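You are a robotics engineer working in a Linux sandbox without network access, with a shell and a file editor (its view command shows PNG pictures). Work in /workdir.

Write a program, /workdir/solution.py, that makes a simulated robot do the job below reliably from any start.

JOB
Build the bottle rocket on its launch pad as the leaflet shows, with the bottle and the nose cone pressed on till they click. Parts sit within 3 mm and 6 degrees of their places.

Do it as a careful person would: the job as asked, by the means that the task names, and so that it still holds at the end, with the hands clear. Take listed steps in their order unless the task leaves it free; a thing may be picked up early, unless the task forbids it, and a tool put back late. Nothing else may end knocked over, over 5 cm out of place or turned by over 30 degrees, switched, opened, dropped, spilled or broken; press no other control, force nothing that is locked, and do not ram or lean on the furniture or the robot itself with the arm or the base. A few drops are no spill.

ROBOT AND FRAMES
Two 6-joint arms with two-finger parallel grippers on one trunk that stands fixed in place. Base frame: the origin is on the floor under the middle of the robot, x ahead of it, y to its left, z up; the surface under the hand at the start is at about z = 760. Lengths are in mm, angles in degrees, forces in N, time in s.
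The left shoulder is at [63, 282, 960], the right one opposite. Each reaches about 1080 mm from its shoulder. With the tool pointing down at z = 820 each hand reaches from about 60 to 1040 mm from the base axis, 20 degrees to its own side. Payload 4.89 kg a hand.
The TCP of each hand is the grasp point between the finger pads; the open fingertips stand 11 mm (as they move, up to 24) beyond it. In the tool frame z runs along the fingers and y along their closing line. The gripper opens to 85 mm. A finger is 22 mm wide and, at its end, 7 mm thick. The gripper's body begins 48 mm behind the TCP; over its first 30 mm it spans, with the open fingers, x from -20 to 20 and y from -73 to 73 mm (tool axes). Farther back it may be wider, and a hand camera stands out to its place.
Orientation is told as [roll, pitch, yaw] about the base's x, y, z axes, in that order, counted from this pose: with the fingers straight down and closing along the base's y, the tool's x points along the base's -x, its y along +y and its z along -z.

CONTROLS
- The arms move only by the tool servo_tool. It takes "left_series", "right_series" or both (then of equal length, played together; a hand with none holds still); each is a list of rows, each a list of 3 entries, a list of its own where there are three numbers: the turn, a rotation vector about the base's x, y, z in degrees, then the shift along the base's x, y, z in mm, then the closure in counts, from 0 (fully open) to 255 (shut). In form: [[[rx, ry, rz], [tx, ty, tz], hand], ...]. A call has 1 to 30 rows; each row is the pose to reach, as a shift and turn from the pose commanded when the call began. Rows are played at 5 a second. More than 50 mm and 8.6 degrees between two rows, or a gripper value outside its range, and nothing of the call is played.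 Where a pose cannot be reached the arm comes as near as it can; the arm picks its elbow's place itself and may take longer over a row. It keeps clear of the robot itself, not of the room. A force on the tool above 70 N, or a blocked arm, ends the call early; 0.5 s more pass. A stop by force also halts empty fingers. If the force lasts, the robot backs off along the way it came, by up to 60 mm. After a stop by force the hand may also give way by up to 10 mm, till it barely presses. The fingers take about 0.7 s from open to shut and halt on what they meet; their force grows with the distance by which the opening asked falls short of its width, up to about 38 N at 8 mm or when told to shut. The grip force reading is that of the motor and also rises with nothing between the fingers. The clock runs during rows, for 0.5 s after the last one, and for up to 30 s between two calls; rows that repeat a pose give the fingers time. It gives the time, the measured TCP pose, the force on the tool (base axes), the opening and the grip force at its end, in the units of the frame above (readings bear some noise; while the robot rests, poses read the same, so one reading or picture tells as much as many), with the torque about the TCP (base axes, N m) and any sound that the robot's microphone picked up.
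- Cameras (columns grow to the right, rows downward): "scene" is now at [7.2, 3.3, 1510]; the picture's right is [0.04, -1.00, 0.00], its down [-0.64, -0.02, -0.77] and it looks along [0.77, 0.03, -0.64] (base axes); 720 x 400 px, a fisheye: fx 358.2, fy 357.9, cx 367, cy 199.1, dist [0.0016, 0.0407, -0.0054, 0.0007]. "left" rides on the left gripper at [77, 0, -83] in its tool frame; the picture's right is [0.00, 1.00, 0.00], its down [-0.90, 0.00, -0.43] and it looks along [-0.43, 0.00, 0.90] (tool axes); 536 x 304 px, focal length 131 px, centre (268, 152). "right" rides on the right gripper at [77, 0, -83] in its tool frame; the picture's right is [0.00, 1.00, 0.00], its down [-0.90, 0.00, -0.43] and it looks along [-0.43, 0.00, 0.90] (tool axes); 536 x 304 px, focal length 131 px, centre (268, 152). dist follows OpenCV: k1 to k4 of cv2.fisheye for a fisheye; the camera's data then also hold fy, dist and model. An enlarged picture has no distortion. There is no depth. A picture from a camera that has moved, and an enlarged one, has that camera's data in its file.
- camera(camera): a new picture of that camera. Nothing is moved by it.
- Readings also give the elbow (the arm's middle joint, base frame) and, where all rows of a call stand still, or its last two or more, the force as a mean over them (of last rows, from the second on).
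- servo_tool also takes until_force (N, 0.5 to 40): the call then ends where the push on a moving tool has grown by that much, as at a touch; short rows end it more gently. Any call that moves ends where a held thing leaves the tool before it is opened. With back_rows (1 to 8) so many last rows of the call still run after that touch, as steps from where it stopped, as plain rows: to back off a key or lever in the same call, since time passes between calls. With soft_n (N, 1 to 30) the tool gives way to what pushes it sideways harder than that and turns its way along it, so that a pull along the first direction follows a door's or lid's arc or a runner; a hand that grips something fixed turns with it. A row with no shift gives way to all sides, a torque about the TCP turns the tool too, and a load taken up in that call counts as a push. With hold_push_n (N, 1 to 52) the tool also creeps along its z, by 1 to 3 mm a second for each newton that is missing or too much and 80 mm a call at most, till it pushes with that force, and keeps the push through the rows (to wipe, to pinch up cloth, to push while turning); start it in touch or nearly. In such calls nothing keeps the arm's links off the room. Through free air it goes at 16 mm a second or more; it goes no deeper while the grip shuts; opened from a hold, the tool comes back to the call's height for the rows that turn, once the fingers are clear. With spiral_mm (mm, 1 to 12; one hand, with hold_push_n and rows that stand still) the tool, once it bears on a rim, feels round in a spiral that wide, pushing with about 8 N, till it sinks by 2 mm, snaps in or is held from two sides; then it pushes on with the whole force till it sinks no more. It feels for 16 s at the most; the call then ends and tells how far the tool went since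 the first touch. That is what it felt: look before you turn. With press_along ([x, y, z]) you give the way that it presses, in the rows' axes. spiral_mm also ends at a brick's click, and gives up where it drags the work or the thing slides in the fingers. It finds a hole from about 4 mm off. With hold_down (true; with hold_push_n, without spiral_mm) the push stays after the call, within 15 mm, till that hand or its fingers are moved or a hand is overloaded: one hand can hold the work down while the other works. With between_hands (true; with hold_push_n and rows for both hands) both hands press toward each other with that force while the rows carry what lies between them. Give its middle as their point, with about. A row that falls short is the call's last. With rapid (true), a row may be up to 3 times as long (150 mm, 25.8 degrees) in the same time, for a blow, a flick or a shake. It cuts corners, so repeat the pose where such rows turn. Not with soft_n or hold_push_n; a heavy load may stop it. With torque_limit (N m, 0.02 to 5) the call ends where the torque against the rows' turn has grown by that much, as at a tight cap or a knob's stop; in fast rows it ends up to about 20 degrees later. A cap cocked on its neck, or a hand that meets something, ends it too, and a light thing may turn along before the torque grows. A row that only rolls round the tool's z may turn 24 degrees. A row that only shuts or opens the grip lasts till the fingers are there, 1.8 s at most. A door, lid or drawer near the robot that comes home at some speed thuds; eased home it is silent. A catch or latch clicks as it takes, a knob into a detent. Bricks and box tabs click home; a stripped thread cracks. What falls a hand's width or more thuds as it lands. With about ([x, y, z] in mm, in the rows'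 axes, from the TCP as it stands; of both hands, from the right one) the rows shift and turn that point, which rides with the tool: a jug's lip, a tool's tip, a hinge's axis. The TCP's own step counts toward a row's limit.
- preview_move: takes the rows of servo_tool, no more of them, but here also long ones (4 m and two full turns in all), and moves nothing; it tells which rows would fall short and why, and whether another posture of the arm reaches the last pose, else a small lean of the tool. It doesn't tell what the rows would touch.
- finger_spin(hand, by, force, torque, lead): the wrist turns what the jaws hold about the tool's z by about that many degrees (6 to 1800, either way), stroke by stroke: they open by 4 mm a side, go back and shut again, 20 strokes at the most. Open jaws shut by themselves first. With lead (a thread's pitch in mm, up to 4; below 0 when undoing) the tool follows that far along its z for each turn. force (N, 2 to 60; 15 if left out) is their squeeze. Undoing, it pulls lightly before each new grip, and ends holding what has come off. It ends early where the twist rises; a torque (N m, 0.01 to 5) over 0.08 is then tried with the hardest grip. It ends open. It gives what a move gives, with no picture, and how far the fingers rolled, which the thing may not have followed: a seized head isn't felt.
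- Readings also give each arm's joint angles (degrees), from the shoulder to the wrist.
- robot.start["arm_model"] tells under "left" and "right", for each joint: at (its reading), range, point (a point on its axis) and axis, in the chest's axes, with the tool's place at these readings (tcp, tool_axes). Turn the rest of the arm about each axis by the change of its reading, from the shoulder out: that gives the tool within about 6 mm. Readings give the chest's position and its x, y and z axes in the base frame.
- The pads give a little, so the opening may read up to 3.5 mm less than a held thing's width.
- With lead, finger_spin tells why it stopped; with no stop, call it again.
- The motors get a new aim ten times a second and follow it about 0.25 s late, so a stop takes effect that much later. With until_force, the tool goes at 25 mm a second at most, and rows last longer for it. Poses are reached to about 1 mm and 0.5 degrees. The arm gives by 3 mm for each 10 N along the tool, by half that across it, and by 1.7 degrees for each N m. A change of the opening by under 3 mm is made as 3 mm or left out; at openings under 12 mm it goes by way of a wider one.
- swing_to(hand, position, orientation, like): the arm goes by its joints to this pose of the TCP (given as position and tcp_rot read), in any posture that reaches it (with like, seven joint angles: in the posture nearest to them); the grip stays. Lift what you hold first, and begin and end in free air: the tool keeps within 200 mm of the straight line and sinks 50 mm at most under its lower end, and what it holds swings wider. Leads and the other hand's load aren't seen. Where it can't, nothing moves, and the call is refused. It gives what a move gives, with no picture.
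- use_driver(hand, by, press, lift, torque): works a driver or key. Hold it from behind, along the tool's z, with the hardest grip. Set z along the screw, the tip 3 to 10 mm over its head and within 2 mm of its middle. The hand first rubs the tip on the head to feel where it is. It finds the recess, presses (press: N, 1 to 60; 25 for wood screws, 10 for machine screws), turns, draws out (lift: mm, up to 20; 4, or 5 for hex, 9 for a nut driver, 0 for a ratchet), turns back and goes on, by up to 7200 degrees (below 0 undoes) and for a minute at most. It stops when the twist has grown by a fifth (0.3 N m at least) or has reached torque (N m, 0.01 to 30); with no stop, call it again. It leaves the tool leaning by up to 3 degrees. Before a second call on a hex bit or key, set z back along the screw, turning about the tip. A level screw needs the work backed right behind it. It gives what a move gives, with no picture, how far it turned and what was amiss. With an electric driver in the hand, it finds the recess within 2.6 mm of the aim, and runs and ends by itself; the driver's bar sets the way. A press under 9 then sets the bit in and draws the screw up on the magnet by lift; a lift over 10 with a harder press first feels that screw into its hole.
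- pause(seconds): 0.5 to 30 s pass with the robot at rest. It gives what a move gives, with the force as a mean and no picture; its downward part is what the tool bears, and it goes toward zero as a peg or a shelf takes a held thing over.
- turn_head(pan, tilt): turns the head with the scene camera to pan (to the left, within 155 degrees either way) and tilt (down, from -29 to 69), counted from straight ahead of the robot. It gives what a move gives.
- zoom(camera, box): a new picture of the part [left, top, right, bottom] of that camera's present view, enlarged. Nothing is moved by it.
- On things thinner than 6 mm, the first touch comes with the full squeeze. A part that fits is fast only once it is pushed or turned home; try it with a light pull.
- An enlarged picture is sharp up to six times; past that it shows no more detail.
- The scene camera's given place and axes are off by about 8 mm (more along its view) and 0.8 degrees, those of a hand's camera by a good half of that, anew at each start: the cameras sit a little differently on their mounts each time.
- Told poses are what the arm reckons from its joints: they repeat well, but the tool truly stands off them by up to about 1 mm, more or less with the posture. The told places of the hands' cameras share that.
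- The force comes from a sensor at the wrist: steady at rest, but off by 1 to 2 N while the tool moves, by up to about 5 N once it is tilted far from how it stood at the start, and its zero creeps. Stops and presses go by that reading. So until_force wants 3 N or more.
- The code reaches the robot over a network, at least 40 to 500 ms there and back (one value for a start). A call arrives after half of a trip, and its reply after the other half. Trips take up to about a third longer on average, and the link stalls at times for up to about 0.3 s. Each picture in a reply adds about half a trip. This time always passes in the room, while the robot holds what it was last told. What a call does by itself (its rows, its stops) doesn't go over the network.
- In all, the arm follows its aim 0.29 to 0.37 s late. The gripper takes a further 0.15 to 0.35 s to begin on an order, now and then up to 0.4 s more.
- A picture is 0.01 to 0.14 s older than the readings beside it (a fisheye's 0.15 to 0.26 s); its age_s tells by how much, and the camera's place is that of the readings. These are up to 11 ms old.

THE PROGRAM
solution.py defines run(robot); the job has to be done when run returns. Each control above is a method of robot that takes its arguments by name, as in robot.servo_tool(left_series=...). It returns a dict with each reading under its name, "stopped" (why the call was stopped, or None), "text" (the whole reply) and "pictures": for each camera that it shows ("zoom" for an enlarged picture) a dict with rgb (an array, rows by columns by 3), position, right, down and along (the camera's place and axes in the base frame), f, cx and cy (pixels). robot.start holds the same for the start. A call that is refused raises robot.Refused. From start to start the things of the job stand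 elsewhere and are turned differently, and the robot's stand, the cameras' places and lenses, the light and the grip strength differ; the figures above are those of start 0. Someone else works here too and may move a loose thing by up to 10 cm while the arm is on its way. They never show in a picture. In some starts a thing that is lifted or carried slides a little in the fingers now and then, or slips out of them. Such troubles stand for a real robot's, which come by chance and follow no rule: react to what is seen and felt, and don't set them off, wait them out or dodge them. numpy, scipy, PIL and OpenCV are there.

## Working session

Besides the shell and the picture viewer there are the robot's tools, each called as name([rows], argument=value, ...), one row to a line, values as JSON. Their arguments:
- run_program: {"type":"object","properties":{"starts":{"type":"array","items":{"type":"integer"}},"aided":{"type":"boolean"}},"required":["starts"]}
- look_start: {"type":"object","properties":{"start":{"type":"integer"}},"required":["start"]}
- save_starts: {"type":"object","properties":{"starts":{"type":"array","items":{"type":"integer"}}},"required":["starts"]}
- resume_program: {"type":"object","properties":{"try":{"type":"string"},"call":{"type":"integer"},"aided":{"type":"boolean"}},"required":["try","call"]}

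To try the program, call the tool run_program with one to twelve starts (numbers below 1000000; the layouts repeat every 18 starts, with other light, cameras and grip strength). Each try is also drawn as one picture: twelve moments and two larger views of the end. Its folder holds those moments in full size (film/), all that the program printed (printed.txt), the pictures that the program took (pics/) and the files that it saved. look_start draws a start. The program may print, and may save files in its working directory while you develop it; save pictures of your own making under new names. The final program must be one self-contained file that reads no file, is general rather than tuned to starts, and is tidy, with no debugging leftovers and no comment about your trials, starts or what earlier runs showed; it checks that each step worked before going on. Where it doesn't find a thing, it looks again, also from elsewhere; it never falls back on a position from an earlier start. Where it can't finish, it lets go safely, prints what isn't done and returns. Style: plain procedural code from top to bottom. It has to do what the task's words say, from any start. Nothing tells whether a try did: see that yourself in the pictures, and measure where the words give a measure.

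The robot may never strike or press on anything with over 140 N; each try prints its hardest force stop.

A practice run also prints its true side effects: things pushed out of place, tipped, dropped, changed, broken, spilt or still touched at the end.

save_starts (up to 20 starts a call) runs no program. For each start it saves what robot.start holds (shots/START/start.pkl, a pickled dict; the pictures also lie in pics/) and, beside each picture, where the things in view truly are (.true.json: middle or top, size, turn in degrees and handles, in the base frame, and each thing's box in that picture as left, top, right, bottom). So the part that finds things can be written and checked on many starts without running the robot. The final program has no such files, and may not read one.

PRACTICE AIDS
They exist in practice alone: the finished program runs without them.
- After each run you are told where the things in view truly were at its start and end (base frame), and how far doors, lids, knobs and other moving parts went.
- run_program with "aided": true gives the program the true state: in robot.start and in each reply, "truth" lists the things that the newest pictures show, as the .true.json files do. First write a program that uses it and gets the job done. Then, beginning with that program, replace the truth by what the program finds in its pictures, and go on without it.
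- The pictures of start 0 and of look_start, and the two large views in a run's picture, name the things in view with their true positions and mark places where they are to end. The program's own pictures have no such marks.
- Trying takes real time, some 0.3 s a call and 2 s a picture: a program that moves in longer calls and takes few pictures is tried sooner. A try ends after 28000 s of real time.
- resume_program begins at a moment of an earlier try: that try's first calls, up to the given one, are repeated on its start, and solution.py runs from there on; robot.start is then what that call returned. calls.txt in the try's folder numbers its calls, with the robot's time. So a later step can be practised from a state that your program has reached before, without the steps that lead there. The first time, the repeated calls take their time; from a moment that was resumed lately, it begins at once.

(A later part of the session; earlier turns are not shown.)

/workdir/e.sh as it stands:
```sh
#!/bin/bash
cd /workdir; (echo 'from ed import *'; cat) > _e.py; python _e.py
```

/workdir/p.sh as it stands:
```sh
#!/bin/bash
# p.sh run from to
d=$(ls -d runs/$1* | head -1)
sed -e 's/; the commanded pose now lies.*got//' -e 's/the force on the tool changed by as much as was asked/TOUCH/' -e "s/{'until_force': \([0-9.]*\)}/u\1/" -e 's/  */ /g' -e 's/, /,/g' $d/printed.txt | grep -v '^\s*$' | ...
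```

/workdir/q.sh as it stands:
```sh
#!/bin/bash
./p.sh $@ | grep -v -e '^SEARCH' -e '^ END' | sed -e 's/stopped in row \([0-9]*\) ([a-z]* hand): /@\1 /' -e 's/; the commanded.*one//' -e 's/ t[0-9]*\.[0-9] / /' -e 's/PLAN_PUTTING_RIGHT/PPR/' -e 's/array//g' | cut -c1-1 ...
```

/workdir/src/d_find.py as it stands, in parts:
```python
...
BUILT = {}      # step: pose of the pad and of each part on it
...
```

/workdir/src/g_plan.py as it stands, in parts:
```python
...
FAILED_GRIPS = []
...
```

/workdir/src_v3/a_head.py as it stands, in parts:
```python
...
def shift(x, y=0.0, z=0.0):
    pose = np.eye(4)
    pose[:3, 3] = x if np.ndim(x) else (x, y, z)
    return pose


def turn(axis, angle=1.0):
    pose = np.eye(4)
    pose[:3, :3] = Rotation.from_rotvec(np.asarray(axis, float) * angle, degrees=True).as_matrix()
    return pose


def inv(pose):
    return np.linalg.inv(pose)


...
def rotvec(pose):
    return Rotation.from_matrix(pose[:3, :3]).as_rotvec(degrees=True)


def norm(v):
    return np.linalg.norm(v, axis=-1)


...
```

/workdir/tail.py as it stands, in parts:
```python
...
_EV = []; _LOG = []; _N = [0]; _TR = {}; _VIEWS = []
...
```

```bash
cd /workdir; cat src/g_plan* src/h_handle*
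```

```text
# ---------------------------------------------------------------- choosing grips

# Each step: the hand, what the part goes on, and its place on that.
STEPS = {
    "collar": ("left", "pad", shift(0, 0, DECK)),
    "red fin on the left": ("left", "collar", turn(Z, 90) @ shift(24, 0, 3)),
    "red fin on the right": ("left", "collar", turn(Z, -90) @ shift(24, 0, 3)),
    "yellow fin in front": ("left", "collar", turn(Z, 180) @ shift(24, 0, 3)),
    "yellow fin at the back": ("left", "collar", shift(24, 0, 3)),
    "bottle": ("right", "collar", shift(0, 0, 29.5)),
    "cone": ("right", "bottle", shift(0, 0, 124.5)),
}
TURNS = {"collar": range(0, 360, 90), "fin": [0], "bottle": range(0, 360, 10), "cone": range(0, 360, 15)}
WIDTH = {"collar": 58.7, "fin": 4.7, "bottle": 52.8, "cone": 57.1}
DEPTH = {"collar": 56.1, "fin": 40.5, "bottle": 26.5, "cone": 22.5}         # how far a part slides on
JUST_CLEAR = {"collar": 36.0, "fin": 48.0, "bottle": 50.0, "cone": 70.0}    # the open hand's way back off it
# Where a lying fin can be held by its edges: the closing line's angle to its foot, its middle x and z, the width.
ACROSS_FIN = ((0, 23.75, 12, 52.3), (39, 18.3, 16.8, 53.3), (90, 15, 31.5, 60.0))
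FAILED_GRIPS = []


def part_of(step):
    return " ".join(step.split()[:2])


def place_of(step):
    _, base, place = STEPS[step]
    return (shift(BUILT["pad"][:3, 3]) if base == "pad" else BUILT[base]) @ place


def building_grips(kind):
    """Grips with which a part can be set in: a cost, the tool's pose in the part's frame, the width."""
    if kind == "collar":
        grips = [(lean / 6, shift(0, 0, 36) @ pointing(0, lean)) for lean in (0, 12, 24, 34)]
    elif kind == "fin":
        grips = [(abs(lean) / 6, shift(x, 0, 48) @ pointing(0, lean))
                 for x, lean in ((21, 0), (21, 6), (21, 12), (21, 24), (21, 34), (24, -6), (26, -12))]
    elif kind == "cone":
        grips = [(abs(lean - 25) / 6, shift(0, 0, z) @ pointing(0, lean))
                 for z, lean in ((31, 12), (28, 25), (26, 37), (24, 48), (23, 60))]
    else:
        grips = [(abs(lean - 62) / 5 + abs(z - 102) / 8, shift(0, 0, z) @ pointing(0, lean) @ shift(0, 0, -9))
                 for lean in (50, 60, 70, 78, 88) for z in (74, 88, 102, 116, 128) if lean > 50 or z > 104]
    return [(cost, grip, WIDTH[kind]) for cost, grip in grips]


def tip_at(point, tool, opening, way):
    """The tool, turned as it is, with the part of its fingers that is farthest that way at the point."""
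    corners = apply(tool, np.vstack(finger_pieces(opening)[::2]))
    ahead = corners @ way
    return shift(point - corners[ahead > ahead.max() - 0.3].mean(0)) @ tool


def handling_grips(kind):
    """Grips with which a part that lies badly can be lifted and put down better."""
    if kind == "fin":
        grips = [(0, shift(24, 0, 32) @ pointing(yaw, lean) @ shift(0, 0, -16), WIDTH[kind])
                 for yaw in (0, 180) for lean in range(-165, 181, 15)]
        for side, flip in itertools.product((1, -1), (0, 180)):
            for lean in (35, 45, 55, 65):
                tool = pointing(90 * side, lean) @ turn(Z, flip)
                point = (23.75, 2 * side, 7 + 12.4 * np.sin(np.radians(lean)))
                grips.append((abs(lean - 55) / 10, tip_at(point, tool, 52.3, side * Y), 52.3))
            for (angle, x, z, width), lean in itertools.product(ACROSS_FIN, (90, 70, 110, 50, 130)):
                tool = turn(Y, -angle) @ pointing(90 * side, lean) @ turn(Z, flip)
                grips.append((angle / 10 + abs(lean - 90) / 5, tip_at((x, 2 * side, z), tool, width, side * Y), width))
        return grips
    height, yaw, width = {"collar": (24, 45, 52.6), "bottle": (92, 0, 52.8), "cone": (22, 0, 57.1)}[kind]
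    grips = building_grips(kind)
    for lean, flip in itertools.product((35, 50, 65, 90, 120) + (150, 180) * (kind == "collar"), (0, 180)):
        grips.append((0, shift(0, 0, height) @ pointing(yaw, lean) @ turn(Z, flip) @ shift(0, 0, -9), width))
        if kind == "collar" and lean <= 120:
            grips.append((5, tip_at((-20.5, 0, 22), pointing(0, lean) @ turn(Z, flip), 15.8, X), 15.8))
    return grips


def merit(hand, poses, balls, others):
    """How well the arm fits at all these tool poses; minus infinity if it does not."""
    spare, gap = np.min([room(hand, pose, balls, others) for pose in poses], axis=0)
    if spare < 3 or gap < -5:
        return -np.inf
    return min(spare, 35) / 2 + min(gap, 4) * 4 + min(gap, 12) - abs(arm_at(hand, poses[0])[1]) / 35


def best_pick(hand, name, pose, grip, width):
    """The merit of the best turn of the grip about a loose part, and the grip so turned."""
    kind, others, options = kind_of(name), obstacles(hand, pose), []
    balls = np.vstack([gripper_balls(width + 18), gripper_balls(width)])
    for angle in TURNS[kind]:
        tool = pose @ turn(Z, angle) @ grip
        failures = sum(norm((tool - bad)[:3, 3]) < 15 and norm(rotvec(inv(bad) @ tool)) < 25 for bad in FAILED_GRIPS)
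        if tool[2, 2] < -0.15 and failures < 2:
            way = [tool, tool @ shift(0, 0, -30), tool @ shift(0, 0, -JUST_CLEAR[kind] - 25), raised(tool, 60)]
            ease = merit(hand, way, balls, others) - 20 * abs(tool[2, 1]) - 40 * failures
            options.append((ease, turn(Z, angle) @ grip))
    return best_of(options)


def best_turn(hand, step, held):
    """The merit of the best turn of the held part about its place, and that turn."""
    kind = kind_of(step)
    balls, others = gripper_balls(WIDTH[kind] + 6), obstacles(hand)
    tools = [(place_of(step) @ turn(Z, angle) @ inv(held), angle) for angle in TURNS[kind]]
    return best_of((merit(hand, [tool, raised(tool, DEPTH[kind] + 30)], balls, others), angle) for tool, angle in tools)


def best_rest(hand, name, pose, held, width):
    """The merit of the best way to put a held part on the bare table before the mat, and its pose there.

    Upright is best. Else it stays turned as at that pose, or gets a quarter turn if that is head
    down, with its top toward the robot.
    """
    kind, balls, others, options = kind_of(name), gripper_balls(width + 18), obstacles(hand), []
    spots = [np.array([SCENE["mat"][0] - back, y * SIDE[hand], TABLE]) for back in (80, 150) for y in (110, 230)]
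    spot = max(spots, key=lambda p: min((norm(others[:, :3] - p) - others[:, 3]).min(), 110))
    lying = [pose] + [pose @ inv(held) @ turn(Y, angle) @ held for angle in (90, -90) if pose[2, 2] < -0.3]
    attitudes = [(40 - 120 * min(p[2, 2], 0), 180, turn(Z, -heading(p[:3, 2])) @ p) for p in lying]
    attitudes += [(0, 0, np.eye(4))] * (kind != "bottle")
    for (cost, best_yaw, attitude), yaw in itertools.product(attitudes, range(-180, 180, 30)):
        rest = turn(Z, best_yaw + yaw) @ attitude
        rest = shift(spot - (*middle_of(name, rest)[:2], lowest_point(name, rest))) @ rest
        tool = rest @ inv(held)
        if tool[2, 2] < -0.3:
            ease = merit(hand, [tool, raised(tool, 60), tool @ shift(0, 0, -70)], balls, others)
            options.append((ease - cost - abs(yaw) / 6, rest))
    return best_of(options)


def plan_step(hand, step):
    """The loose part to take for this step, the grip on it and its width; or None."""
    name, options = part_of(step), []
    for cost, grip, width in building_grips(kind_of(step)):
        at_place = best_turn(hand, step, inv(grip))
        for pose in LOOSE.get(name, []) if at_place else []:
            pick = best_pick(hand, name, pose, grip, width)
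            if pick:
                options.append((pick[0] + at_place[0] - cost, (pose, pick[1], width)))
    return (best_of(options) or (0, None))[1]


def plan_putting_right(hand, name, pose):
    """A grip, and its width, with which a part that lies badly can be put down better; or None."""
    options = []
    for cost, grip, width in handling_grips(kind_of(name)):
        pick = best_pick(hand, name, pose, grip, width)
        rest = pick and best_rest(hand, name, pose, inv(pick[1]), width)
        if rest:
            options.append((pick[0] + rest[0] - cost, (pick[1], width)))
    return (best_of(options) or (0, None))[1]


def plan_dragging(hand, name, pose):
    """The tool's pose on top of a lying part, and the shift that drags it to the most room; or None."""
    others, options = obstacles(hand, pose), []
    standing = others[others[:, 2] + others[:, 3] > BOARD + 3]
    for yaw, lean, way in itertools.product(range(-90, 91, 45), (0, 20), lathe((55, 0))[::3]):
        tool = tip_at(middle_of(name, pose) + 3 * Z, pointing(yaw, lean), 0, -Z)
        balls = np.vstack([gripper_balls(0), balls_at(inv(tool) @ raised(pose, 4), BALLS[kind_of(name)])])
        ease = min(merit(hand, [raised(tool, height) for height in (3, 50)], gripper_balls(0), others),
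                   merit(hand, [shift(way * part) @ tool for part in (0.4, 0.7, 1)], balls, others))
        end = middle_of(name, pose) + way
        free = min((norm(standing[:, :3] - end) - standing[:, 3]).min(), -behind_leaflet(end))
        options.append((ease + free, (tool, way)))
    return (best_of(options) or (0, None))[1]


# ---------------------------------------------------------------- taking and putting down

SQUEEZE = {"collar": 10.0, "fin": 10.0, "bottle": 7.3, "cone": 7.1}    # the opening asked, under the width
BOTTLE_LIGHTLY = 3.3        # loose enough for it to come off a peg without the board


def still_holds(hand):
    """Whether the part is between the fingers; if it is gone, it counts as missing."""
    if hand in HELD:
        LAST_SEEN[HELD[hand][0]] = tool_pose(hand)[:3, 3]
        if closure_for(opening_of(hand) - 2) >= CLOSURE[hand]:
            print(f"The {HELD.pop(hand)[0]} has slipped out of the fingers.")
    return hand in HELD


def let_go(robot, hand, width):
    """Open the fingers clear of that width and draw them straight back."""
    HELD.pop(hand, None)
    set_opening(robot, hand, width + 18)
    move(robot, hand, within_reach(hand, tool_pose(hand) @ shift(0, 0, -70)), 10)


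def take(robot, hand, name, pose, grip, width):
    """Take up the loose part at that pose. If that fails, the part counts as missing."""
    kind = kind_of(name)
    clear = grip @ shift(0, 0, -JUST_CLEAR[kind])
    set_opening(robot, hand, width + 18)
    stopped = travel(robot, hand, pose @ clear @ shift(0, 0, -35))
    FAILED_GRIPS.append(pose @ grip)
    forget(name, pose)
    if stopped or move(robot, hand, pose @ clear, 10, until_force=6):
        return False
    pose = see_again(robot, hand, name, pose)
    if pose is not None:
        move(robot, hand, pose @ clear @ shift(0, 0, 2))
        if move(robot, hand, pose @ grip, 5, until_force=5) and kind != "fin":
            grip = grip @ shift(0, 0, max((inv(pose @ grip) @ tool_pose(hand))[2, 3], -9))
        pose = see_again(robot, hand, name, pose)
    if pose is None or norm((pose @ grip - tool_pose(hand))[:3, 3]) > 6:
        move(robot, hand, within_reach(hand, tool_pose(hand) @ shift(0, 0, -60)), 10)
        return False
    move(robot, hand, pose @ grip, 2, until_force=5)
    set_opening(robot, hand, width - (BOTTLE_LIGHTLY if kind == "bottle" else SQUEEZE[kind]))
    if not -4 < opening_of(hand) - width < 5.5:
        let_go(robot, hand, width)
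        return False
    FAILED_GRIPS.pop()
    HELD[hand] = (name, inv(grip))
    move(robot, hand, raised(tool_pose(hand), 25), 2 if kind == "bottle" else 5)
    set_opening(robot, hand, width - SQUEEZE[kind])
    move(robot, hand, raised(tool_pose(hand), 35), 12)
    return still_holds(hand)


def measure_held(robot, hand, side_views=()):
    """Note how the part sits in the fingers now; it may have slid in them."""
    name, held = HELD[hand]
    view = look(robot, hand, middle_of(name, tool_pose(hand) @ held), 115)
    narrowed = min(1, (view["opening"] + 0.8) / WIDTH["bottle"]) if name == "bottle" else 1
    options = []
    for slid in range(-6, 37, 6):
        pose = raised(view["tool"] @ held, -slid)
        for reach in (5, 2):
            pose, share = measure([view, *side_views], name, pose, (3, 0.5, 4, 0.7, 5, 0.7), reach,
                                  inv(pose) @ view["tool"], narrowed=narrowed)
        options.append((share - norm((pose - view["tool"] @ held)[:3, 3]) / 300, pose))
    share, pose = best_of(options)
    report(view, side_views, name, view["tool"] @ held, pose, share)  # DEV
    if share > 0.35:
        HELD[hand] = (name, inv(view["tool"]) @ pose)
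    return share > 0.35


def put_down(robot, hand):
    """Put the held part on the bare table, upright if it can be."""
    name, held = HELD[hand]
    choice = best_rest(hand, name, tool_pose(hand) @ held, held, opening_of(hand))
    if choice is None:
        return
    rest = choice[1]
    if travel(robot, hand, raised(rest @ inv(held), 50)) or not still_holds(hand):
        return
    measure_held(robot, hand)
    tool = rest @ inv(HELD[hand][1])
    move(robot, hand, raised(tool, 8), 5, until_force=4)
    move(robot, hand, raised(tool, -6), 0.8, until_force=3)
    if still_holds(hand):
        let_go(robot, hand, opening_of(hand))


def drag_out(robot, hand, name, pose, tool, way):
    """Drag a part that no grip fits on toward more room, under the shut fingers."""
    set_opening(robot, hand, 0)
    stopped = travel(robot, hand, raised(tool, 50))
    forget(name, pose)
    if not stopped:
        if move(robot, hand, raised(tool, -6), 2, until_force=3):
            move(robot, hand, shift(way) @ tool_pose(hand), 2, hold_push_n=6)
        move(robot, hand, within_reach(hand, raised(tool_pose(hand), 60)), 10)


def look_on_rocket(robot, step):
    """A part that was lost over the rocket may have come to rest on it."""
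    hand, name, place = STEPS[step][0], part_of(step), place_of(step)
    if missing(name) and name in LAST_SEEN and norm((LAST_SEEN[name] - place[:3, 3])[:2]) < 60:
        depth = DEPTH[kind_of(step)]
        park(robot, OTHER[hand])
        set_opening(robot, hand, 85)
        examine(robot, hand, name, middle_of(name, raised(place, 0.7 * depth)), 0,
                [raised(place, height) for height in np.arange(0, depth + 10, 10)])


def fetch(robot, step):
    """Try to take up the step's part with a grip that lets it be set in, or to put right one that lies badly.

    Returns False if there is nothing to try.
    """
    hand, name = STEPS[step][0], part_of(step)
    look_on_rocket(robot, step)
    search(robot, hand, name)
    park(robot, OTHER[hand])
    fallen = [pose for pose in LOOSE.get(name, []) if "fin" in name and not is_upright(pose)]
    choice = None if fallen else plan_step(hand, step)
    if choice:
        take(robot, hand, name, *choice)
        return True
    for pose, helper in itertools.product(fallen or LOOSE.get(name, []), (hand, OTHER[hand])):
        park(robot, OTHER[helper])
        choice = plan_putting_right(helper, name, pose)
        if choice:
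            if take(robot, helper, name, pose, *choice):
                put_down(robot, helper)
            return not still_holds(helper)
    for pose, helper in itertools.product(fallen, (hand, OTHER[hand])):
        park(robot, OTHER[helper])
        choice = plan_dragging(helper, name, pose)
        if choice:
            drag_out(robot, helper, name, pose, *choice)
            return True
    return False
```

```bash
cd /workdir; cat src/i_build*; ./q.sh 033_start6 170 200
```

```text
# ---------------------------------------------------------------- setting a part in its place

PUSH = {"collar": 8.0, "fin": 12.0, "bottle": 6.0, "cone": 8.0}
CLICKS = ("bottle", "cone")


def covered_by(view, hand, load=True):
    """The pixels that the hand's fingers and its load take up."""
    area = area_of(view, finger_pieces(opening_of(hand)), tool_pose(hand), 1.5)
    if load and hand in HELD:
        name, held = HELD[hand]
        area |= area_of(view, SHAPES[kind_of(name)], tool_pose(hand) @ held, 1)
    return area


def measure_base(robot, step, seer):
    """Note where the part stands that this step's part goes on; the rest of the rocket goes with it."""
    hand, base, _ = STEPS[step]
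    old = BUILT[base]
    view = look(robot, seer, middle_of(base, old), {"pad": 150, "collar": 80, "bottle": 120}[base])
    view["covered"] = covered_by(view, hand)
    pose, share = measure([view], base, old, (3, 3, 0.7, 0.3, 0.3, 6), 5)
    pose, share = measure([view], base, pose, (2, 2, 0.3, 0.2, 0.2, 3), 2)
    if share > 0.4:
        moved = shift(*pose[:2, 3]) @ turn(Z, heading(pose[:3, 0]) - heading(old[:3, 0])) @ shift(*-old[:2, 3])
        BUILT.update({name: moved @ place for name, place in BUILT.items()})
        BUILT[base] = pose
    return share > 0.4


def watch_place(robot, step):
    """Bring the idle hand's camera beside the step's place. Returns whether the rocket is still there."""
    hand, base, _ = STEPS[step]
    top = BUILT[base][:3, 3] + (0, 0, np.vstack(SHAPES[base])[:, 2].max())
    set_opening(robot, OTHER[hand], 85)
    go_to_see(robot, OTHER[hand], top + (0, 0, 20), 260, 45 * SIDE[hand], 58)
    return measure_base(robot, step, OTHER[hand]) or measure_base(robot, step, hand)


def side_view(robot, step):
    """A picture of the step's place by the idle hand, brought into line with the working hand's."""
    hand, base, _ = STEPS[step]
    part = tool_pose(hand) @ HELD[hand][1] if hand in HELD else place_of(step)
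    ends = middle_of(base, BUILT[base]), middle_of(step, part)
    view = look(robot, OTHER[hand], np.mean(ends, 0), norm(ends[1] - ends[0]) + 80)
    view["covered"] = covered_by(view, hand)
    seen, share = measure([view], base, BUILT[base], (2, 2, 2, 0.1, 0.1, 0.1), 4)
    if share > 0.35:
        view["camera"] = shift((BUILT[base] - seen)[:3, 3]) @ view["camera"]
    view["covered"] = covered_by(view, hand, load=False)
    return view


def line_up(robot, step, angle):
    """Bring the held part just over its place. Returns whether it is there."""
    hand = STEPS[step][0]
    for _ in range(4):
        measure_base(robot, step, hand)
        if not (still_holds(hand) and measure_held(robot, hand, [side_view(robot, step)])):
            return False
        goal = raised(place_of(step) @ turn(Z, angle), DEPTH[kind_of(step)] + 6)
        error = norm((tool_pose(hand) @ HELD[hand][1] - goal)[:3, 3] * (1, 1, 0.2))
        if error < 0.8:
            break
        move(robot, hand, goal @ inv(HELD[hand][1]), 5, until_force=5)
    return error < 2.5


def height_over(step):
    """How far the held part still is above its place."""
    hand = STEPS[step][0]
    return (tool_pose(hand) @ HELD[hand][1] - place_of(step))[2, 3]


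def slide_on(robot, step, angle):
    """Lower the lined-up part till it sits, feeling for the way in if it catches. Returns whether it went on."""
    hand, kind = STEPS[step][0], kind_of(step)
    move(robot, hand, raised(place_of(step) @ turn(Z, angle) @ inv(HELD[hand][1]), 3), 1.2, until_force=5)
    if still_holds(hand) and height_over(step) > 7:
        measure_held(robot, hand, [side_view(robot, step)])
    if still_holds(hand) and height_over(step) > 7:
        AIM.pop(hand, None)
        call(robot, "servo_tool", **{hand + "_series": [[[0, 0, 0], [0, 0, 0], CLOSURE[hand]]] * 3},
             hold_push_n=8, spiral_mm=4, press_along=[0, 0, -1])
    if not still_holds(hand) or height_over(step) > DEPTH[kind] - 10:
        return False
    move(robot, hand, raised(tool_pose(hand), -height_over(step) - 16), 1, until_force=PUSH[kind])
    return True


def square_up(robot, step):
    """Turn the collar back, by the held fin in its slot, if it has been turned on its peg."""
    hand = STEPS[step][0]
    if measure_base(robot, step, hand) and abs(heading(BUILT["collar"][:3, 0])) > 2.5:
        axis = shift(BUILT["collar"][:3, 3])
        move(robot, hand, axis @ turn(Z, -heading(BUILT["collar"][:3, 0])) @ inv(axis) @ tool_pose(hand), 2)
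        measure_base(robot, step, hand)


def set_in(robot, step):
    """Carry the held part to its place. Returns whether it has left the hand there."""
    hand, kind = STEPS[step][0], kind_of(step)
    choice = best_turn(hand, step, HELD[hand][1])
    if choice is None:
        return False
    over = within_reach(hand, raised(place_of(step) @ turn(Z, choice[1]) @ inv(HELD[hand][1]), DEPTH[kind] + 40))
    travel(robot, hand, over)
    lost = not still_holds(hand)
    if norm((over - tool_pose(hand))[:3, 3]) > 10:
        return False
    if not watch_place(robot, step):
        park(robot, hand)
        find_pad(robot, OTHER[hand])
        park(robot, OTHER[hand])
        return False
    if lost or line_up(robot, step, choice[1]) and slide_on(robot, step, choice[1]) or not still_holds(hand):
        if kind == "fin" and still_holds(hand):
            square_up(robot, step)
        let_go(robot, hand, WIDTH[kind])
        return True
    move(robot, hand, within_reach(hand, raised(tool_pose(hand), 35)), 5)
    return False


def press_down(robot, step, pose, forces):
    """Press on the top of the part at that pose with the shut fingers, harder each time till it clicks."""
    hand = STEPS[step][0]
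    corners = apply(pose, np.vstack(SHAPES[kind_of(step)]))
    top = corners[corners[:, 2] > corners[:, 2].max() - 2].mean(0)
    balls, others, options = gripper_balls(0), obstacles(hand), []
    for yaw, lean in itertools.product(range(-40, 61, 20), (0, 10, 20, 30)):
        tool = tip_at(top, pointing(-SIDE[hand] * yaw, lean), 0, -Z)
        ease = merit(hand, [raised(tool, 14), raised(tool, 40)], balls, others)
        options.append((ease - lean / 5 - abs(yaw - 20) / 40, tool))
    choice = best_of(options)
    set_opening(robot, hand, 0)
    if choice is None or travel(robot, hand, raised(choice[1], 30)):
        return
    tool = choice[1]
    if move(robot, hand, raised(tool, (place_of(step) - pose)[2, 3] - 10), 2, until_force=4):
        for force in forces:
            if "snap" not in SOUNDS:
                move(robot, hand, raised(tool_pose(hand), -force), force / 28, until_force=force)
    move(robot, hand, raised(tool, 30), 10)


def pose_at_place(robot, step):
    """The pose of the step's part if both hands' cameras show it upright at or over its place; else None."""
    hand, name, place = STEPS[step][0], part_of(step), place_of(step)
    views, options = [look(robot, hand, middle_of(name, place), 130), side_view(robot, step)], []
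    for height in range(0, int(DEPTH[kind_of(step)]), 8):
        pose, share = measure(views, name, raised(place, height), (2, 2, 4, 2, 2, 2), 5,
                              shift(middle_of(name, np.eye(4))))
        options.append((share - height / 300, pose))
    share, pose = best_of(options)
    print("SITS", step, (pose - place)[:3, 3], rotvec(inv(place) @ pose), round(share, 2))  # DEV
    if share > 0.35 and norm((pose - place)[:2, 3]) < 4 and norm(rotvec(inv(place) @ pose)) < 6:
        return pose
    return None


def seat(robot, step):
    """See that the part that was let go is at its place, and press it home. Returns whether it is home."""
    for forces in ((21, 28, 35), (35, 45), ()):
        pose = pose_at_place(robot, step)
        if pose is None:
            break
        BUILT[step] = pose
        if "snap" in SOUNDS if step in CLICKS else (pose - place_of(step))[2, 3] < 2.5:
            BUILT[step] = place_of(step)
            return True
        if forces:
            press_down(robot, step, pose, forces if step in CLICKS else (PUSH[kind_of(step)],))
    BUILT.pop(step, None)
    return False


def carry_out(robot, step):
    """Do one step of the leaflet and check it. Returns whether it is done."""
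    hand, misses = STEPS[step][0], 0
    for _ in range(24):
        if not still_holds(hand):
            misses = 0
            if not fetch(robot, step):
                return False
            continue
        SOUNDS.clear()
        if set_in(robot, step):
            if seat(robot, step):
                return True
        elif still_holds(hand):
            misses += 1
            if misses >= 3:
                put_down(robot, hand)
    return False


def run(robot):
    READINGS.update(robot.start)
    undone = list(STEPS)
    try:
        if get_bearings(robot):
            while undone and carry_out(robot, undone[0]):
                undone.pop(0)
        else:
            print("The mat, the leaflet or the launch pad was not found.")
    except robot.Refused as refusal:
        print("A call was refused:", refusal)
    for hand in SIDE:
        if still_holds(hand):
            put_down(robot, hand)
        park(robot, hand)
    print("Not done: " + ", ".join(undone) if undone else "The rocket is built.")
 #170 l n5 u6 p[836.9,203.6,840.3] r[0.0,-12.0,-132.2] F[0.7,-0.2,0.9] w77.3/0 
 see#171 collar [830.7 197.8 769.2 -41.9 0. ] moved[-1.3 0.1 0.1] share 0.83 err[-0.3 -1.2 0.7 0.1] tilt0
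 #172 l n2 p[835.7,202.8,838.2] r[0.0,-12.0,-131.6] F[1.0,-0.2,0.9] w77.3/0 
 #173 l n8 u5 p[833.5,200.4,825.3] r[0.5,-11.8,-131.8] F[0.5,-0.3,2.0] w77.3/0 @5 TOUCH 
 see#174 collar [830.8 198. 769.3 -41.9 0. ] moved[0.1 0.1 0.1] share 0.81 err[-0.2 -1. 0.8 0.1] tilt0
 #175 l n7 p[840.9,210.9,883.3] r[0.0,-12.1,-131.7] F[0.9,-0.2,0.1] w77.3/0 
TAKE left collar 58.7 -> False
 #176 l n5 p[840.9,210.9,883.3] r[0.0,-12.1,-131.7] F[1.0,-0.3,0.2] w85.0/0 
 #177 l n20 p[808.0,197.8,1038.0] r[0.1,-14.9,-0.2] F[0.0,-0.2,-0.1] w85.0/0 
 see#179 red fin [872.8 220.3 769. 1.6 0. ] moved[ 1.3 -0.1 0. ] share 1.00 err[ 1.9 -0. 0. -0.4] tilt0
 see#180 red fin [869.6 300.4 769. 1.9 0. ] moved[0.1 0.3 0. ] share 0.96 err[ 2.7 -0.8 0. 0.9] tilt0
 see#181 yellow fin [872.5 180.9 769. 0.9 0. ] moved[0.3 0.6 0. ] share 0.93 err[ 1.6 -0.7 0. -0.1] tilt0
 see#182 yellow fin [870.2 260.5 769. 1.4 0. ] moved[-0. 0.1 0. ] share 1.00 err[ 2.2 -1. 0. 0.4] tilt0
 #183 l n8 p[846.4,184.8,934.9] r[0.1,-17.1,-45.1] F[0.5,-0.7,0.3] w85.0/0 
 #185 l n14 p[846.2,212.3,934.8] r[0.1,-17.0,45.0] F[-0.5,-0.5,0.3] w85.0/0 
 rest [0.97,1.07]
 fallen#184 collar [ 832.2 197.8 769.1 -131.8 0. ] ny0.00 share 0.59 err[ 1.2 -1.2 0.6 0.2] tilt0
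PLAN_STEP left collar -> None
PPR left collar -> (([ 3.7,-3.7,31.4]),([-0.4,0.4,-0.8]),52.6)
 #187 l n5 p[846.3,212.5,934.8] r[0.1,-17.0,44.9] F[-0.5,-0.2,0.3] w71.0/0 
 #188 l n8 p[785.2,195.5,858.8] r[-0.5,-34.9,3.5] F[-0.5,-0.6,0.7] w71.0/0 
 #189 l n5 u6 p[806.7,196.3,829.2] r[0.1,-34.9,3.2] F[-0.7,-0.4,0.9] w71.0/0 
 see#190 collar [ 832.5 198.4 769.4 -131.9 0. ] moved[0.4 0.7 0.3] share 0.65 err[ 1.5 -0.6 0.9 0.1] tilt0
 #191 l n2 p[808.0,197.2,829.0] r[0.1,-34.9,3.2] F[-0.9,-0.7,0.7] w71.0/0 
 #192 l n8 u5 p[827.2,197.9,800.8] r[0.0,-35.3,2.8] F[-0.6,-0.6,0.7] w71.0/0 
 see#193 collar [ 831.9 198.7 769.9 -131.6 0. ] moved[-0.6 0.3 0.5] share 0.67 err[ 0.9 -0.3 1.4 0.4] tilt0
 #194 l n2 u5 p[827.7,199.0,801.8] r[0.1,-34.8,3.2] F[-0.5,-0.8,0.3] w71.0/0 
 #195 l n5 p[827.6,199.0,802.0] r[0.1,-34.8,3.2] F[-0.5,-0.8,0.8] w52.8/29 
 #196 l n6 p[827.5,199.2,826.6] r[0.1,-34.8,3.2] F[-0.4,-0.9,-0.3] w52.8/29 
 #197 l n4 p[827.0,198.2,861.1] r[0.1,-34.8,3.2] F[-0.5,-0.8,-0.2] w52.8/28 
TAKE left collar 52.6 -> True
 #198 l n22 p[633.3,106.8,841.5] r[-0.3,-35.2,135.2] F[-0.3,0.2,-0.2] w52.8/28 
 held#199 collar [630.2 110.1 809.6 0.2 1.2] moved[ 0.6 -0.5 -0.5] share 0.82 err[ 0.4 -0.3 0.1 0.2] tilt1
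 #200 l n10 u4 p[632.1,107.1,799.9] r[0.1,-34.0,135.0] F[-0.4,0.0,0.1] w52.8/28 
```

```bash
cd /workdir; cat v.py | head -40; python v.py 033_start6 36 39 58 174 raw; grep -n "^3[5-9]\|^40" runs/033_start6/calls.txt | cut -c1-400; ls runs/033_start6
```

```text
# v.py run n n n ... : draw views with fits
from dev import *
import dev
load('d_find'); from dev import *
d=glob.glob(f'runs/{sys.argv[1]}*')[0] if '_' not in sys.argv[1] else 'runs/'+sys.argv[1]
L=pickle.load(open(d+'/log.pkl','rb')); ns=[int(a) for a in sys.argv[2:] if a.isdigit()]; raw='raw' in sys.argv
ims=[];labs=[]; k=1.5 if len(ns)<=4 else 1
for v in L['views']:
    if v['n'] in ns:
        im=cv2.resize(v['rgb'],None,fx=k,fy=k,interpolation=cv2.INTER_CUBIC)
        if not raw:
            for name,p0,p,s in v['fits']: draw(v,layers_of(name,v,p),p,k,im)
        ims.append(im); labs.append(f"{v['n']} "+' '.join(f'{f[0]} {f[3]:.2f}' for f in v['fits']))
sheet(ims,'o.png',cols=min(len(ims),2 if len(ns)<=4 else 3),labels=labs)
35:35 53.1 s servo_tool
36:36 53.2 s zoom
37:37 54.4 s servo_tool
38:38 56.3 s servo_tool
39:39 56.4 s zoom
40:40 58.8 s servo_tool
350:350 605.3 s servo_tool
351:351 605.4 s zoom
352:352 605.6 s zoom
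353:353 605.8 s zoom
354:354 612.8 s servo_tool
355:355 615.1 s servo_tool
356:356 618.5 s servo_tool
357:357 618.6 s zoom
358:358 620.9 s servo_tool
359:359 623.1 s servo_tool
360:360 623.2 s zoom
361:361 623.4 s zoom
362:362 627.9 s servo_tool
363:363 630.9 s servo_tool
364:364 636.0 s servo_tool
365:365 638.2 s servo_tool
366:366 638.4 s zoom
367:367 639.5 s servo_tool
368:368 642.4 s servo_tool
369:369 642.5 s zoom
370:370 643.6 s servo_tool
371:371 645.9 s servo_tool
372:372 649.4 s servo_tool
373:373 651.5 s servo_tool
374:374 653.0 s servo_tool
375:375 657.9 s servo_tool
376:376 660.0 s servo_tool
377:377 662.1 s pause
378:378 664.8 s servo_tool
379:379 668.1 s servo_tool
380:380 668.2 s zoom
381:381 670.4 s servo_tool
382:382 672.7 s servo_tool
383:383 672.8 s zoom
384:384 673.0 s zoom
385:385 676.5 s servo_tool
386:386 678.6 s servo_tool
387:387 681.1 s servo_tool
388:388 681.2 s zoom
389:389 684.2 s servo_tool
390:390 684.3 s zoom
391:391 687.0 s servo_tool
392:392 687.1 s zoom
393:393 687.2 s zoom
394:394 687.4 s zoom
395:395 689.4 s servo_tool
396:396 689.5 s zoom
397:397 692.3 s servo_tool
398:398 692.4 s zoom
399:399 692.6 s zoom
400:400 695.9 s servo_tool
401:401 699.8 s servo_tool
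402:402 702.1 s servo_tool
403:403 702.1 s zoom
404:404 703.3 s servo_tool
405:405 706.2 s servo_tool
406:406 706.3 s zoom
407:407 707.4 s servo_tool
408:408 709.5 s servo_tool
409:409 713.0 s servo_tool
calls.txt
film
film.png
log.pkl
pics
printed.txt
solution.py
```

View /workdir/o.png

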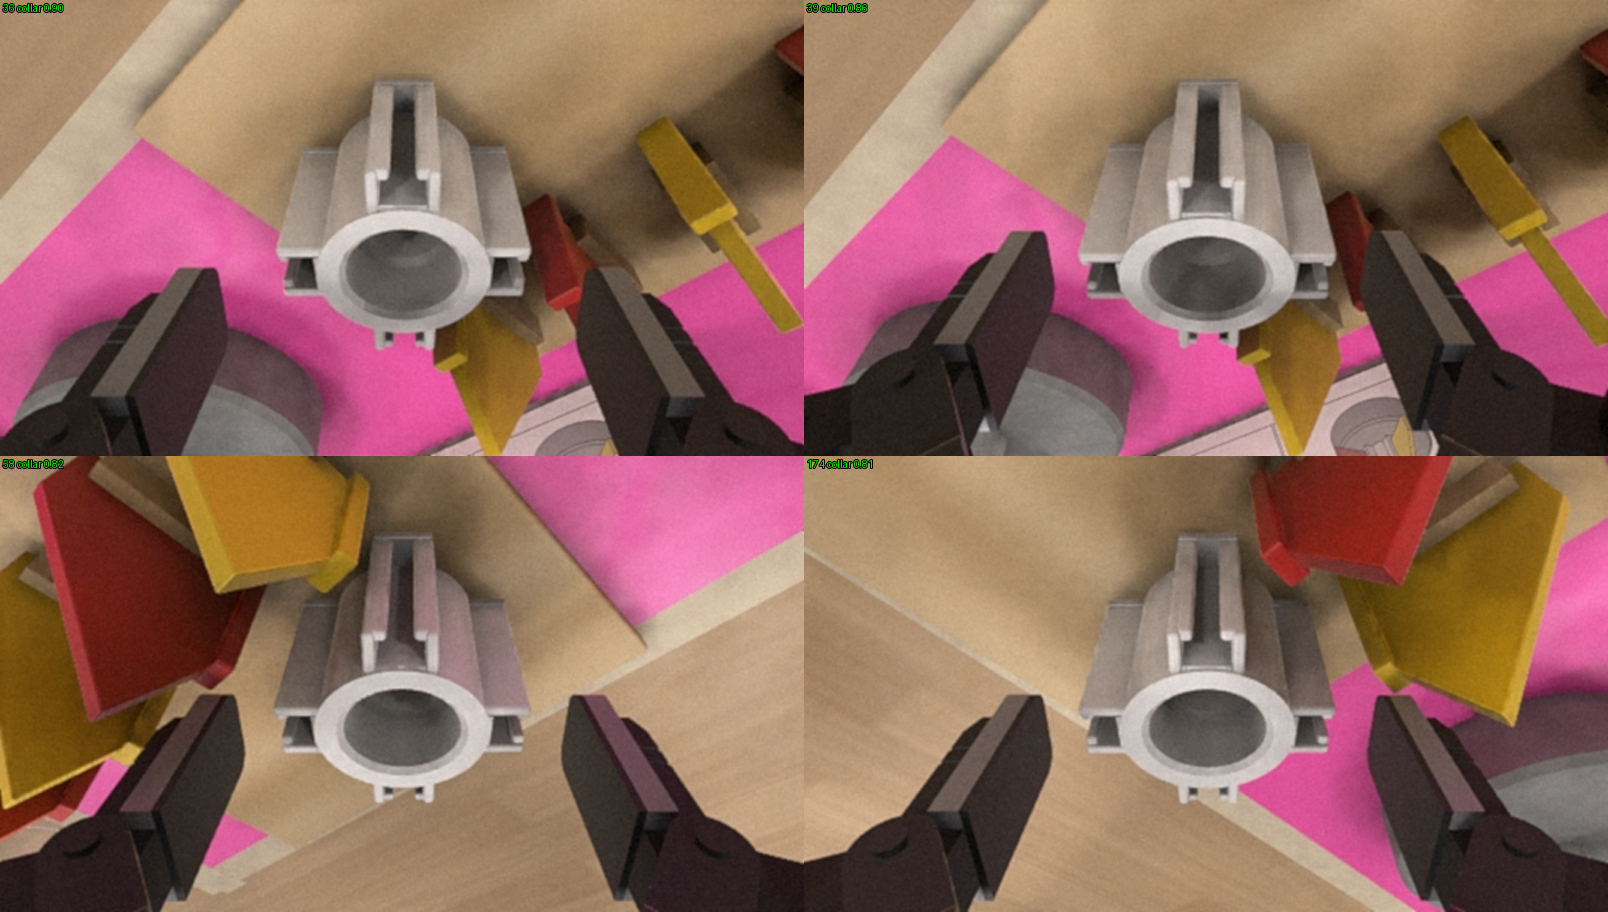

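```bash
cd /workdir; cat x.sh; cat x2.py; cat mk.sh; sed -n 318,345p src/d_find*; sed -n 1,75p src/e_arms*
```

```text
#!/bin/bash
# x.sh file "settings": experiment run() appended
cd /workdir; cat src/*.py $1 > solution.py; echo "$2" >> solution.py; echo "_TRACE=['take','put_down','search','seat','drag_out']" >> solution.py; cat tail.py >> solution.py; python -m py_compile solution.py


# full build with drops injected while carrying; DROPS = {step name prefix: count}
_S = {}
_play = play
def play(robot, hand, poses, **options):
    step = _S.pop('armed', None)
    if step is None or hand not in HELD: return _play(robot, hand, poses, **options)
    poses = list(poses); k = int(_S['rng'].integers(0, max(1, int(len(poses) * UPTO)))) if UPTO > 0 else max(0, len(poses) - int(_S['rng'].integers(0, -UPTO)))
    if k > 22: _play(robot, hand, poses[:k - 3]); poses = poses[k - 3:]; k = 3
    poses = (poses + poses[-1:] * 4)[:k + 4]; here = tool_pose(hand); c = closure_for(opening_of(hand) + 8)
    rows = [[rotvec(p @ inv(here)).tolist(), (p[:3, 3] - here[:3, 3]).tolist(), CLOSURE[hand] if i < k else c] for i, p in enumerate(poses)]
    call(robot, 'servo_tool', **{hand + '_series': rows}); CLOSURE[hand] = c
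    call(robot, 'pause', seconds=1.5)
    LAST_SEEN[HELD[hand][0]] = tool_pose(hand)[:3, 3]; del HELD[hand]
    _EV.append(f"<{step[:3]} z{tool_pose(hand)[2, 3]:.0f}#{_N[0]}>")
    return 'left the tool'
_set_in = set_in
def set_in(robot, step):
    if 'rng' not in _S: _S['rng'] = np.random.default_rng(int(robot.start['pictures']['left']['rgb'].sum()) + SEED)
    key = next((k for k in DROPS if step.startswith(k)), None)
    if key and _S.get(step, 0) < DROPS[key]:
        _S[step] = _S.get(step, 0) + 1; _S['armed'] = step
    r = _set_in(robot, step); _S.pop('armed', None)
    return r
_carry_out = carry_out
def carry_out(robot, step):
    if any(step.startswith(k) for k in SKIP): return True
    return _carry_out(robot, step)
FORCE_DRAG = False
_ppr = plan_putting_right
def plan_putting_right(hand, name, pose):
    if FORCE_DRAG and 'fin' in name and abs(pose[2, 1]) > 0.8 and _S.get('drags', 0) < sum(v for k, v in _S.items() if 'fin' in k): return None
    return _ppr(hand, name, pose)
_drag_out = drag_out
def drag_out(*a):
    _S['drags'] = _S.get('drags', 0) + 1; _EV.append(f"drag#{_N[0]}"); print('DRAG', middle_of(a[2], a[3]), a[5])
    return _drag_out(*a)
#!/bin/bash
cd /workdir
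cat src/*.py > solution.py
if [ "$1" = final ]; then sed -i '/# DEV$/d' solution.py; fi
if [ "$1" != final ]; then echo "_TRACE=['take','set_in','search','get_bearings','calibrate','line_up','slide_on','seat','watch_place','put_down','find_pad','press_down','drag_out']" >> solution.py; cat tail.py >> solution.py; fi
python -m py_compile solution.py && wc -l solution.py
        pose, share = measure(views, name, pose, (5, 5, 5, 15, 15, 15), reach, shift(middle_of(name, np.eye(4))))
    if share < 0.5 or lowest_point(name, pose) < TABLE - 10:
        return -np.inf, pose
    return share + 0.1 * pose[2, 2] * (name == "collar"), pose


def recognise_fallen(views, guesses, name):
    """The exact pose of a part that may lie any way, from two close views; or None."""
    best = best_of(measure_freely(views, name, pose) for pose in guesses)
    if best is None:
        return None
    if name == "collar":
        best = best_of([best, measure_freely(views, name, best[1] @ END_FOR_END)])
    options = []
    for bonus, pose in [(0, best[1])] + [(0.1, pose) for pose in resting_near(name, best[1])]:
        fits = [measure_resting(view, name, pose) for view in views]
        options.append((bonus + np.mean([share for _, share in fits]), max(fits, key=lambda f: f[1])[0]))
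    print("    rest", [round(float(o[0]), 2) for o in options])  # DEV
    return best_of(options)[1]


def boards_around(views, name, pose):
    """Balls over what covers the mat round a fallen part: that is at least as high as a board."""
    front, right, left = SCENE["mat"]
    points = box(range(-70, 71, 5), range(-70, 71, 5), [BOARD]) + middle_of(name, pose) * (1, 1, 0)
    covered = (points[:, 0] > front + 6) & (points[:, 1] > right + 6) & (points[:, 1] < left - 6)
    for view in views:
        bare = (hue(view, "pink") > 0.12) | area_of(view, SHAPES[kind_of(name)], pose, 3)
# ---------------------------------------------------------------- moving the arms

SIDE = {"left": 1, "right": -1}
OTHER = {"left": "right", "right": "left"}
READINGS = {}
CLOSURE = {"left": 0, "right": 0}
HELD = {}       # hand: name of the part and its pose in the tool frame
AIM = {}        # hand: the commanded pose while the tool is kept from it
SOUNDS = []


def call(robot, control, **arguments):
    reply = getattr(robot, control)(**arguments)
    READINGS.update(reply)
    SOUNDS.extend(reply["heard"].split(", ") if reply.get("heard") else [])
    return reply


def tool_pose(hand):
    pose = shift(READINGS[hand + "_position"])
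    pose[:3, :3] = Rotation.from_euler("xyz", READINGS[hand + "_tcp_rot"], degrees=True).as_matrix()
    return pose @ pointing()


def opening_of(hand):
    return READINGS[hand + "_grip_width"]


def arm_at(hand, pose):
    """For a tool pose: the reach that is left over, the last joint's angle, and balls round the wrist."""
    side, axis = SIDE[hand], pose[:3, 2]
    base = np.array([60, 420 * side, 960.0])
    wrist = pose[:3, 3] - 242 * axis - base
    pan = np.arctan2(wrist[1], wrist[0]) + side * np.arcsin(134 / max(norm(wrist[:2]), 134))
    across = np.array([-np.sin(pan), np.cos(pan), 0])
    link = np.cross(axis, across)
    knuckle = wrist - 100 * link / max(norm(link), 0.01)
    forearm = knuckle - across * (knuckle @ across)
    roll = -side * np.degrees(np.arctan2(link @ pose[:3, 1], -link @ pose[:3, 0]))
    spare = min(817.2 - norm(forearm), norm(forearm) - 280, 5 * (175 - abs(roll)), 200 * (norm(link) - 0.4))
    return spare, roll, np.c_[base + [wrist, knuckle, forearm], (60, 65, 65)]


def obstacles(hand, without=None):
    """Balls over the other hand, the fixtures, and all parts but the one at that pose."""
    other = OTHER[hand]
    arm = np.vstack([balls_at(tool_pose(other), hand_balls(other)), arm_at(other, tool_pose(other))[2]])
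    parts = [balls_at(pose, BALLS[kind_of(name)]) for name, pose in known_parts() if pose is not without]
    return np.vstack([arm + (0, 0, 0, 15), *FIXTURES.values(), *parts])


def hand_balls(hand):
    """Balls over the gripper and its load, with room for that to slide down."""
    balls = [gripper_balls(opening_of(hand))]
    if hand in HELD:
        name, held = HELD[hand]
        balls += [balls_at(held @ shift(0, 0, -slid), BALLS[kind_of(name)]) for slid in (0, 15, 30)]
    return np.vstack(balls)


def distance_to(*outside):
    """The distance from a block, given how far points lie outside each of its faces."""
    outside = np.stack(outside, -1)
    return norm(np.maximum(outside, 0)) + np.minimum(outside.max(-1), 0)


def room(hand, pose, balls, others):
    """The reach that is left over at a tool pose, and the least gap between the arm and the room.

    The table beside the mat is taken up by other things, some of them clear. It is kept off,
    but for a little way in need.
    """
    spare, _, wrist = arm_at(hand, pose)
    balls = np.vstack([balls_at(pose, balls), wrist])
    x, y, z, radii = balls.T
```

```bash
cd /workdir; ./e.sh <<'EOF'
rep('g','''        failures = sum(norm((tool - bad)[:3, 3]) < 15 and norm(rotvec(inv(bad) @ tool)) < 25 for bad in FAILED_GRIPS)
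''','''        failures = sum(is_alike(tool, bad) for bad in FAILED_GRIPS)
''','''def best_pick(hand, name, pose, grip, width):
''','''def is_alike(a, b):
    """Whether two tool poses put the fingers in about the same places, either way round."""
    return norm((a - b)[:3, 3]) < 15 and min(abs(a[:3, 1] @ b[:3, 1]), a[:3, 2] @ b[:3, 2]) > 0.9


def best_pick(hand, name, pose, grip, width):
''')
EOF
grep -l -i "FIND_PAD" runs/*/printed.txt | head
cat > x3.py <<'EOF'


# the belief about the pad is shifted before one step's carry, as if the pad had been moved
_S = {}
_set_in = set_in
def set_in(robot, step):
    if 'rng' not in _S:
        _S['rng'] = np.random.default_rng(int(robot.start['pictures']['left']['rgb'].sum()) + SEED)
        _S['at'] = AT[int(_S['rng'].integers(0, len(AT)))]
    if step == _S['at'] and 'done' not in _S:
        _S['done'] = 1; a = _S['rng'].uniform(100, 260); d = _S['rng'].uniform(12, 80)
        m = shift(turn(Z, a)[:3, 0] * d)
        BUILT.update({k: m @ v for k, v in BUILT.items()}); _EV.append(f"<pad {step[:3]} {d:.0f}mm {a:.0f}deg #{_N[0]}>")
    return _set_in(robot, step)
EOF
./x.sh x3.py "AT=['collar','collar','red fin on the right','bottle']; SEED=0"
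```

```text
runs/018_start1/printed.txt
```

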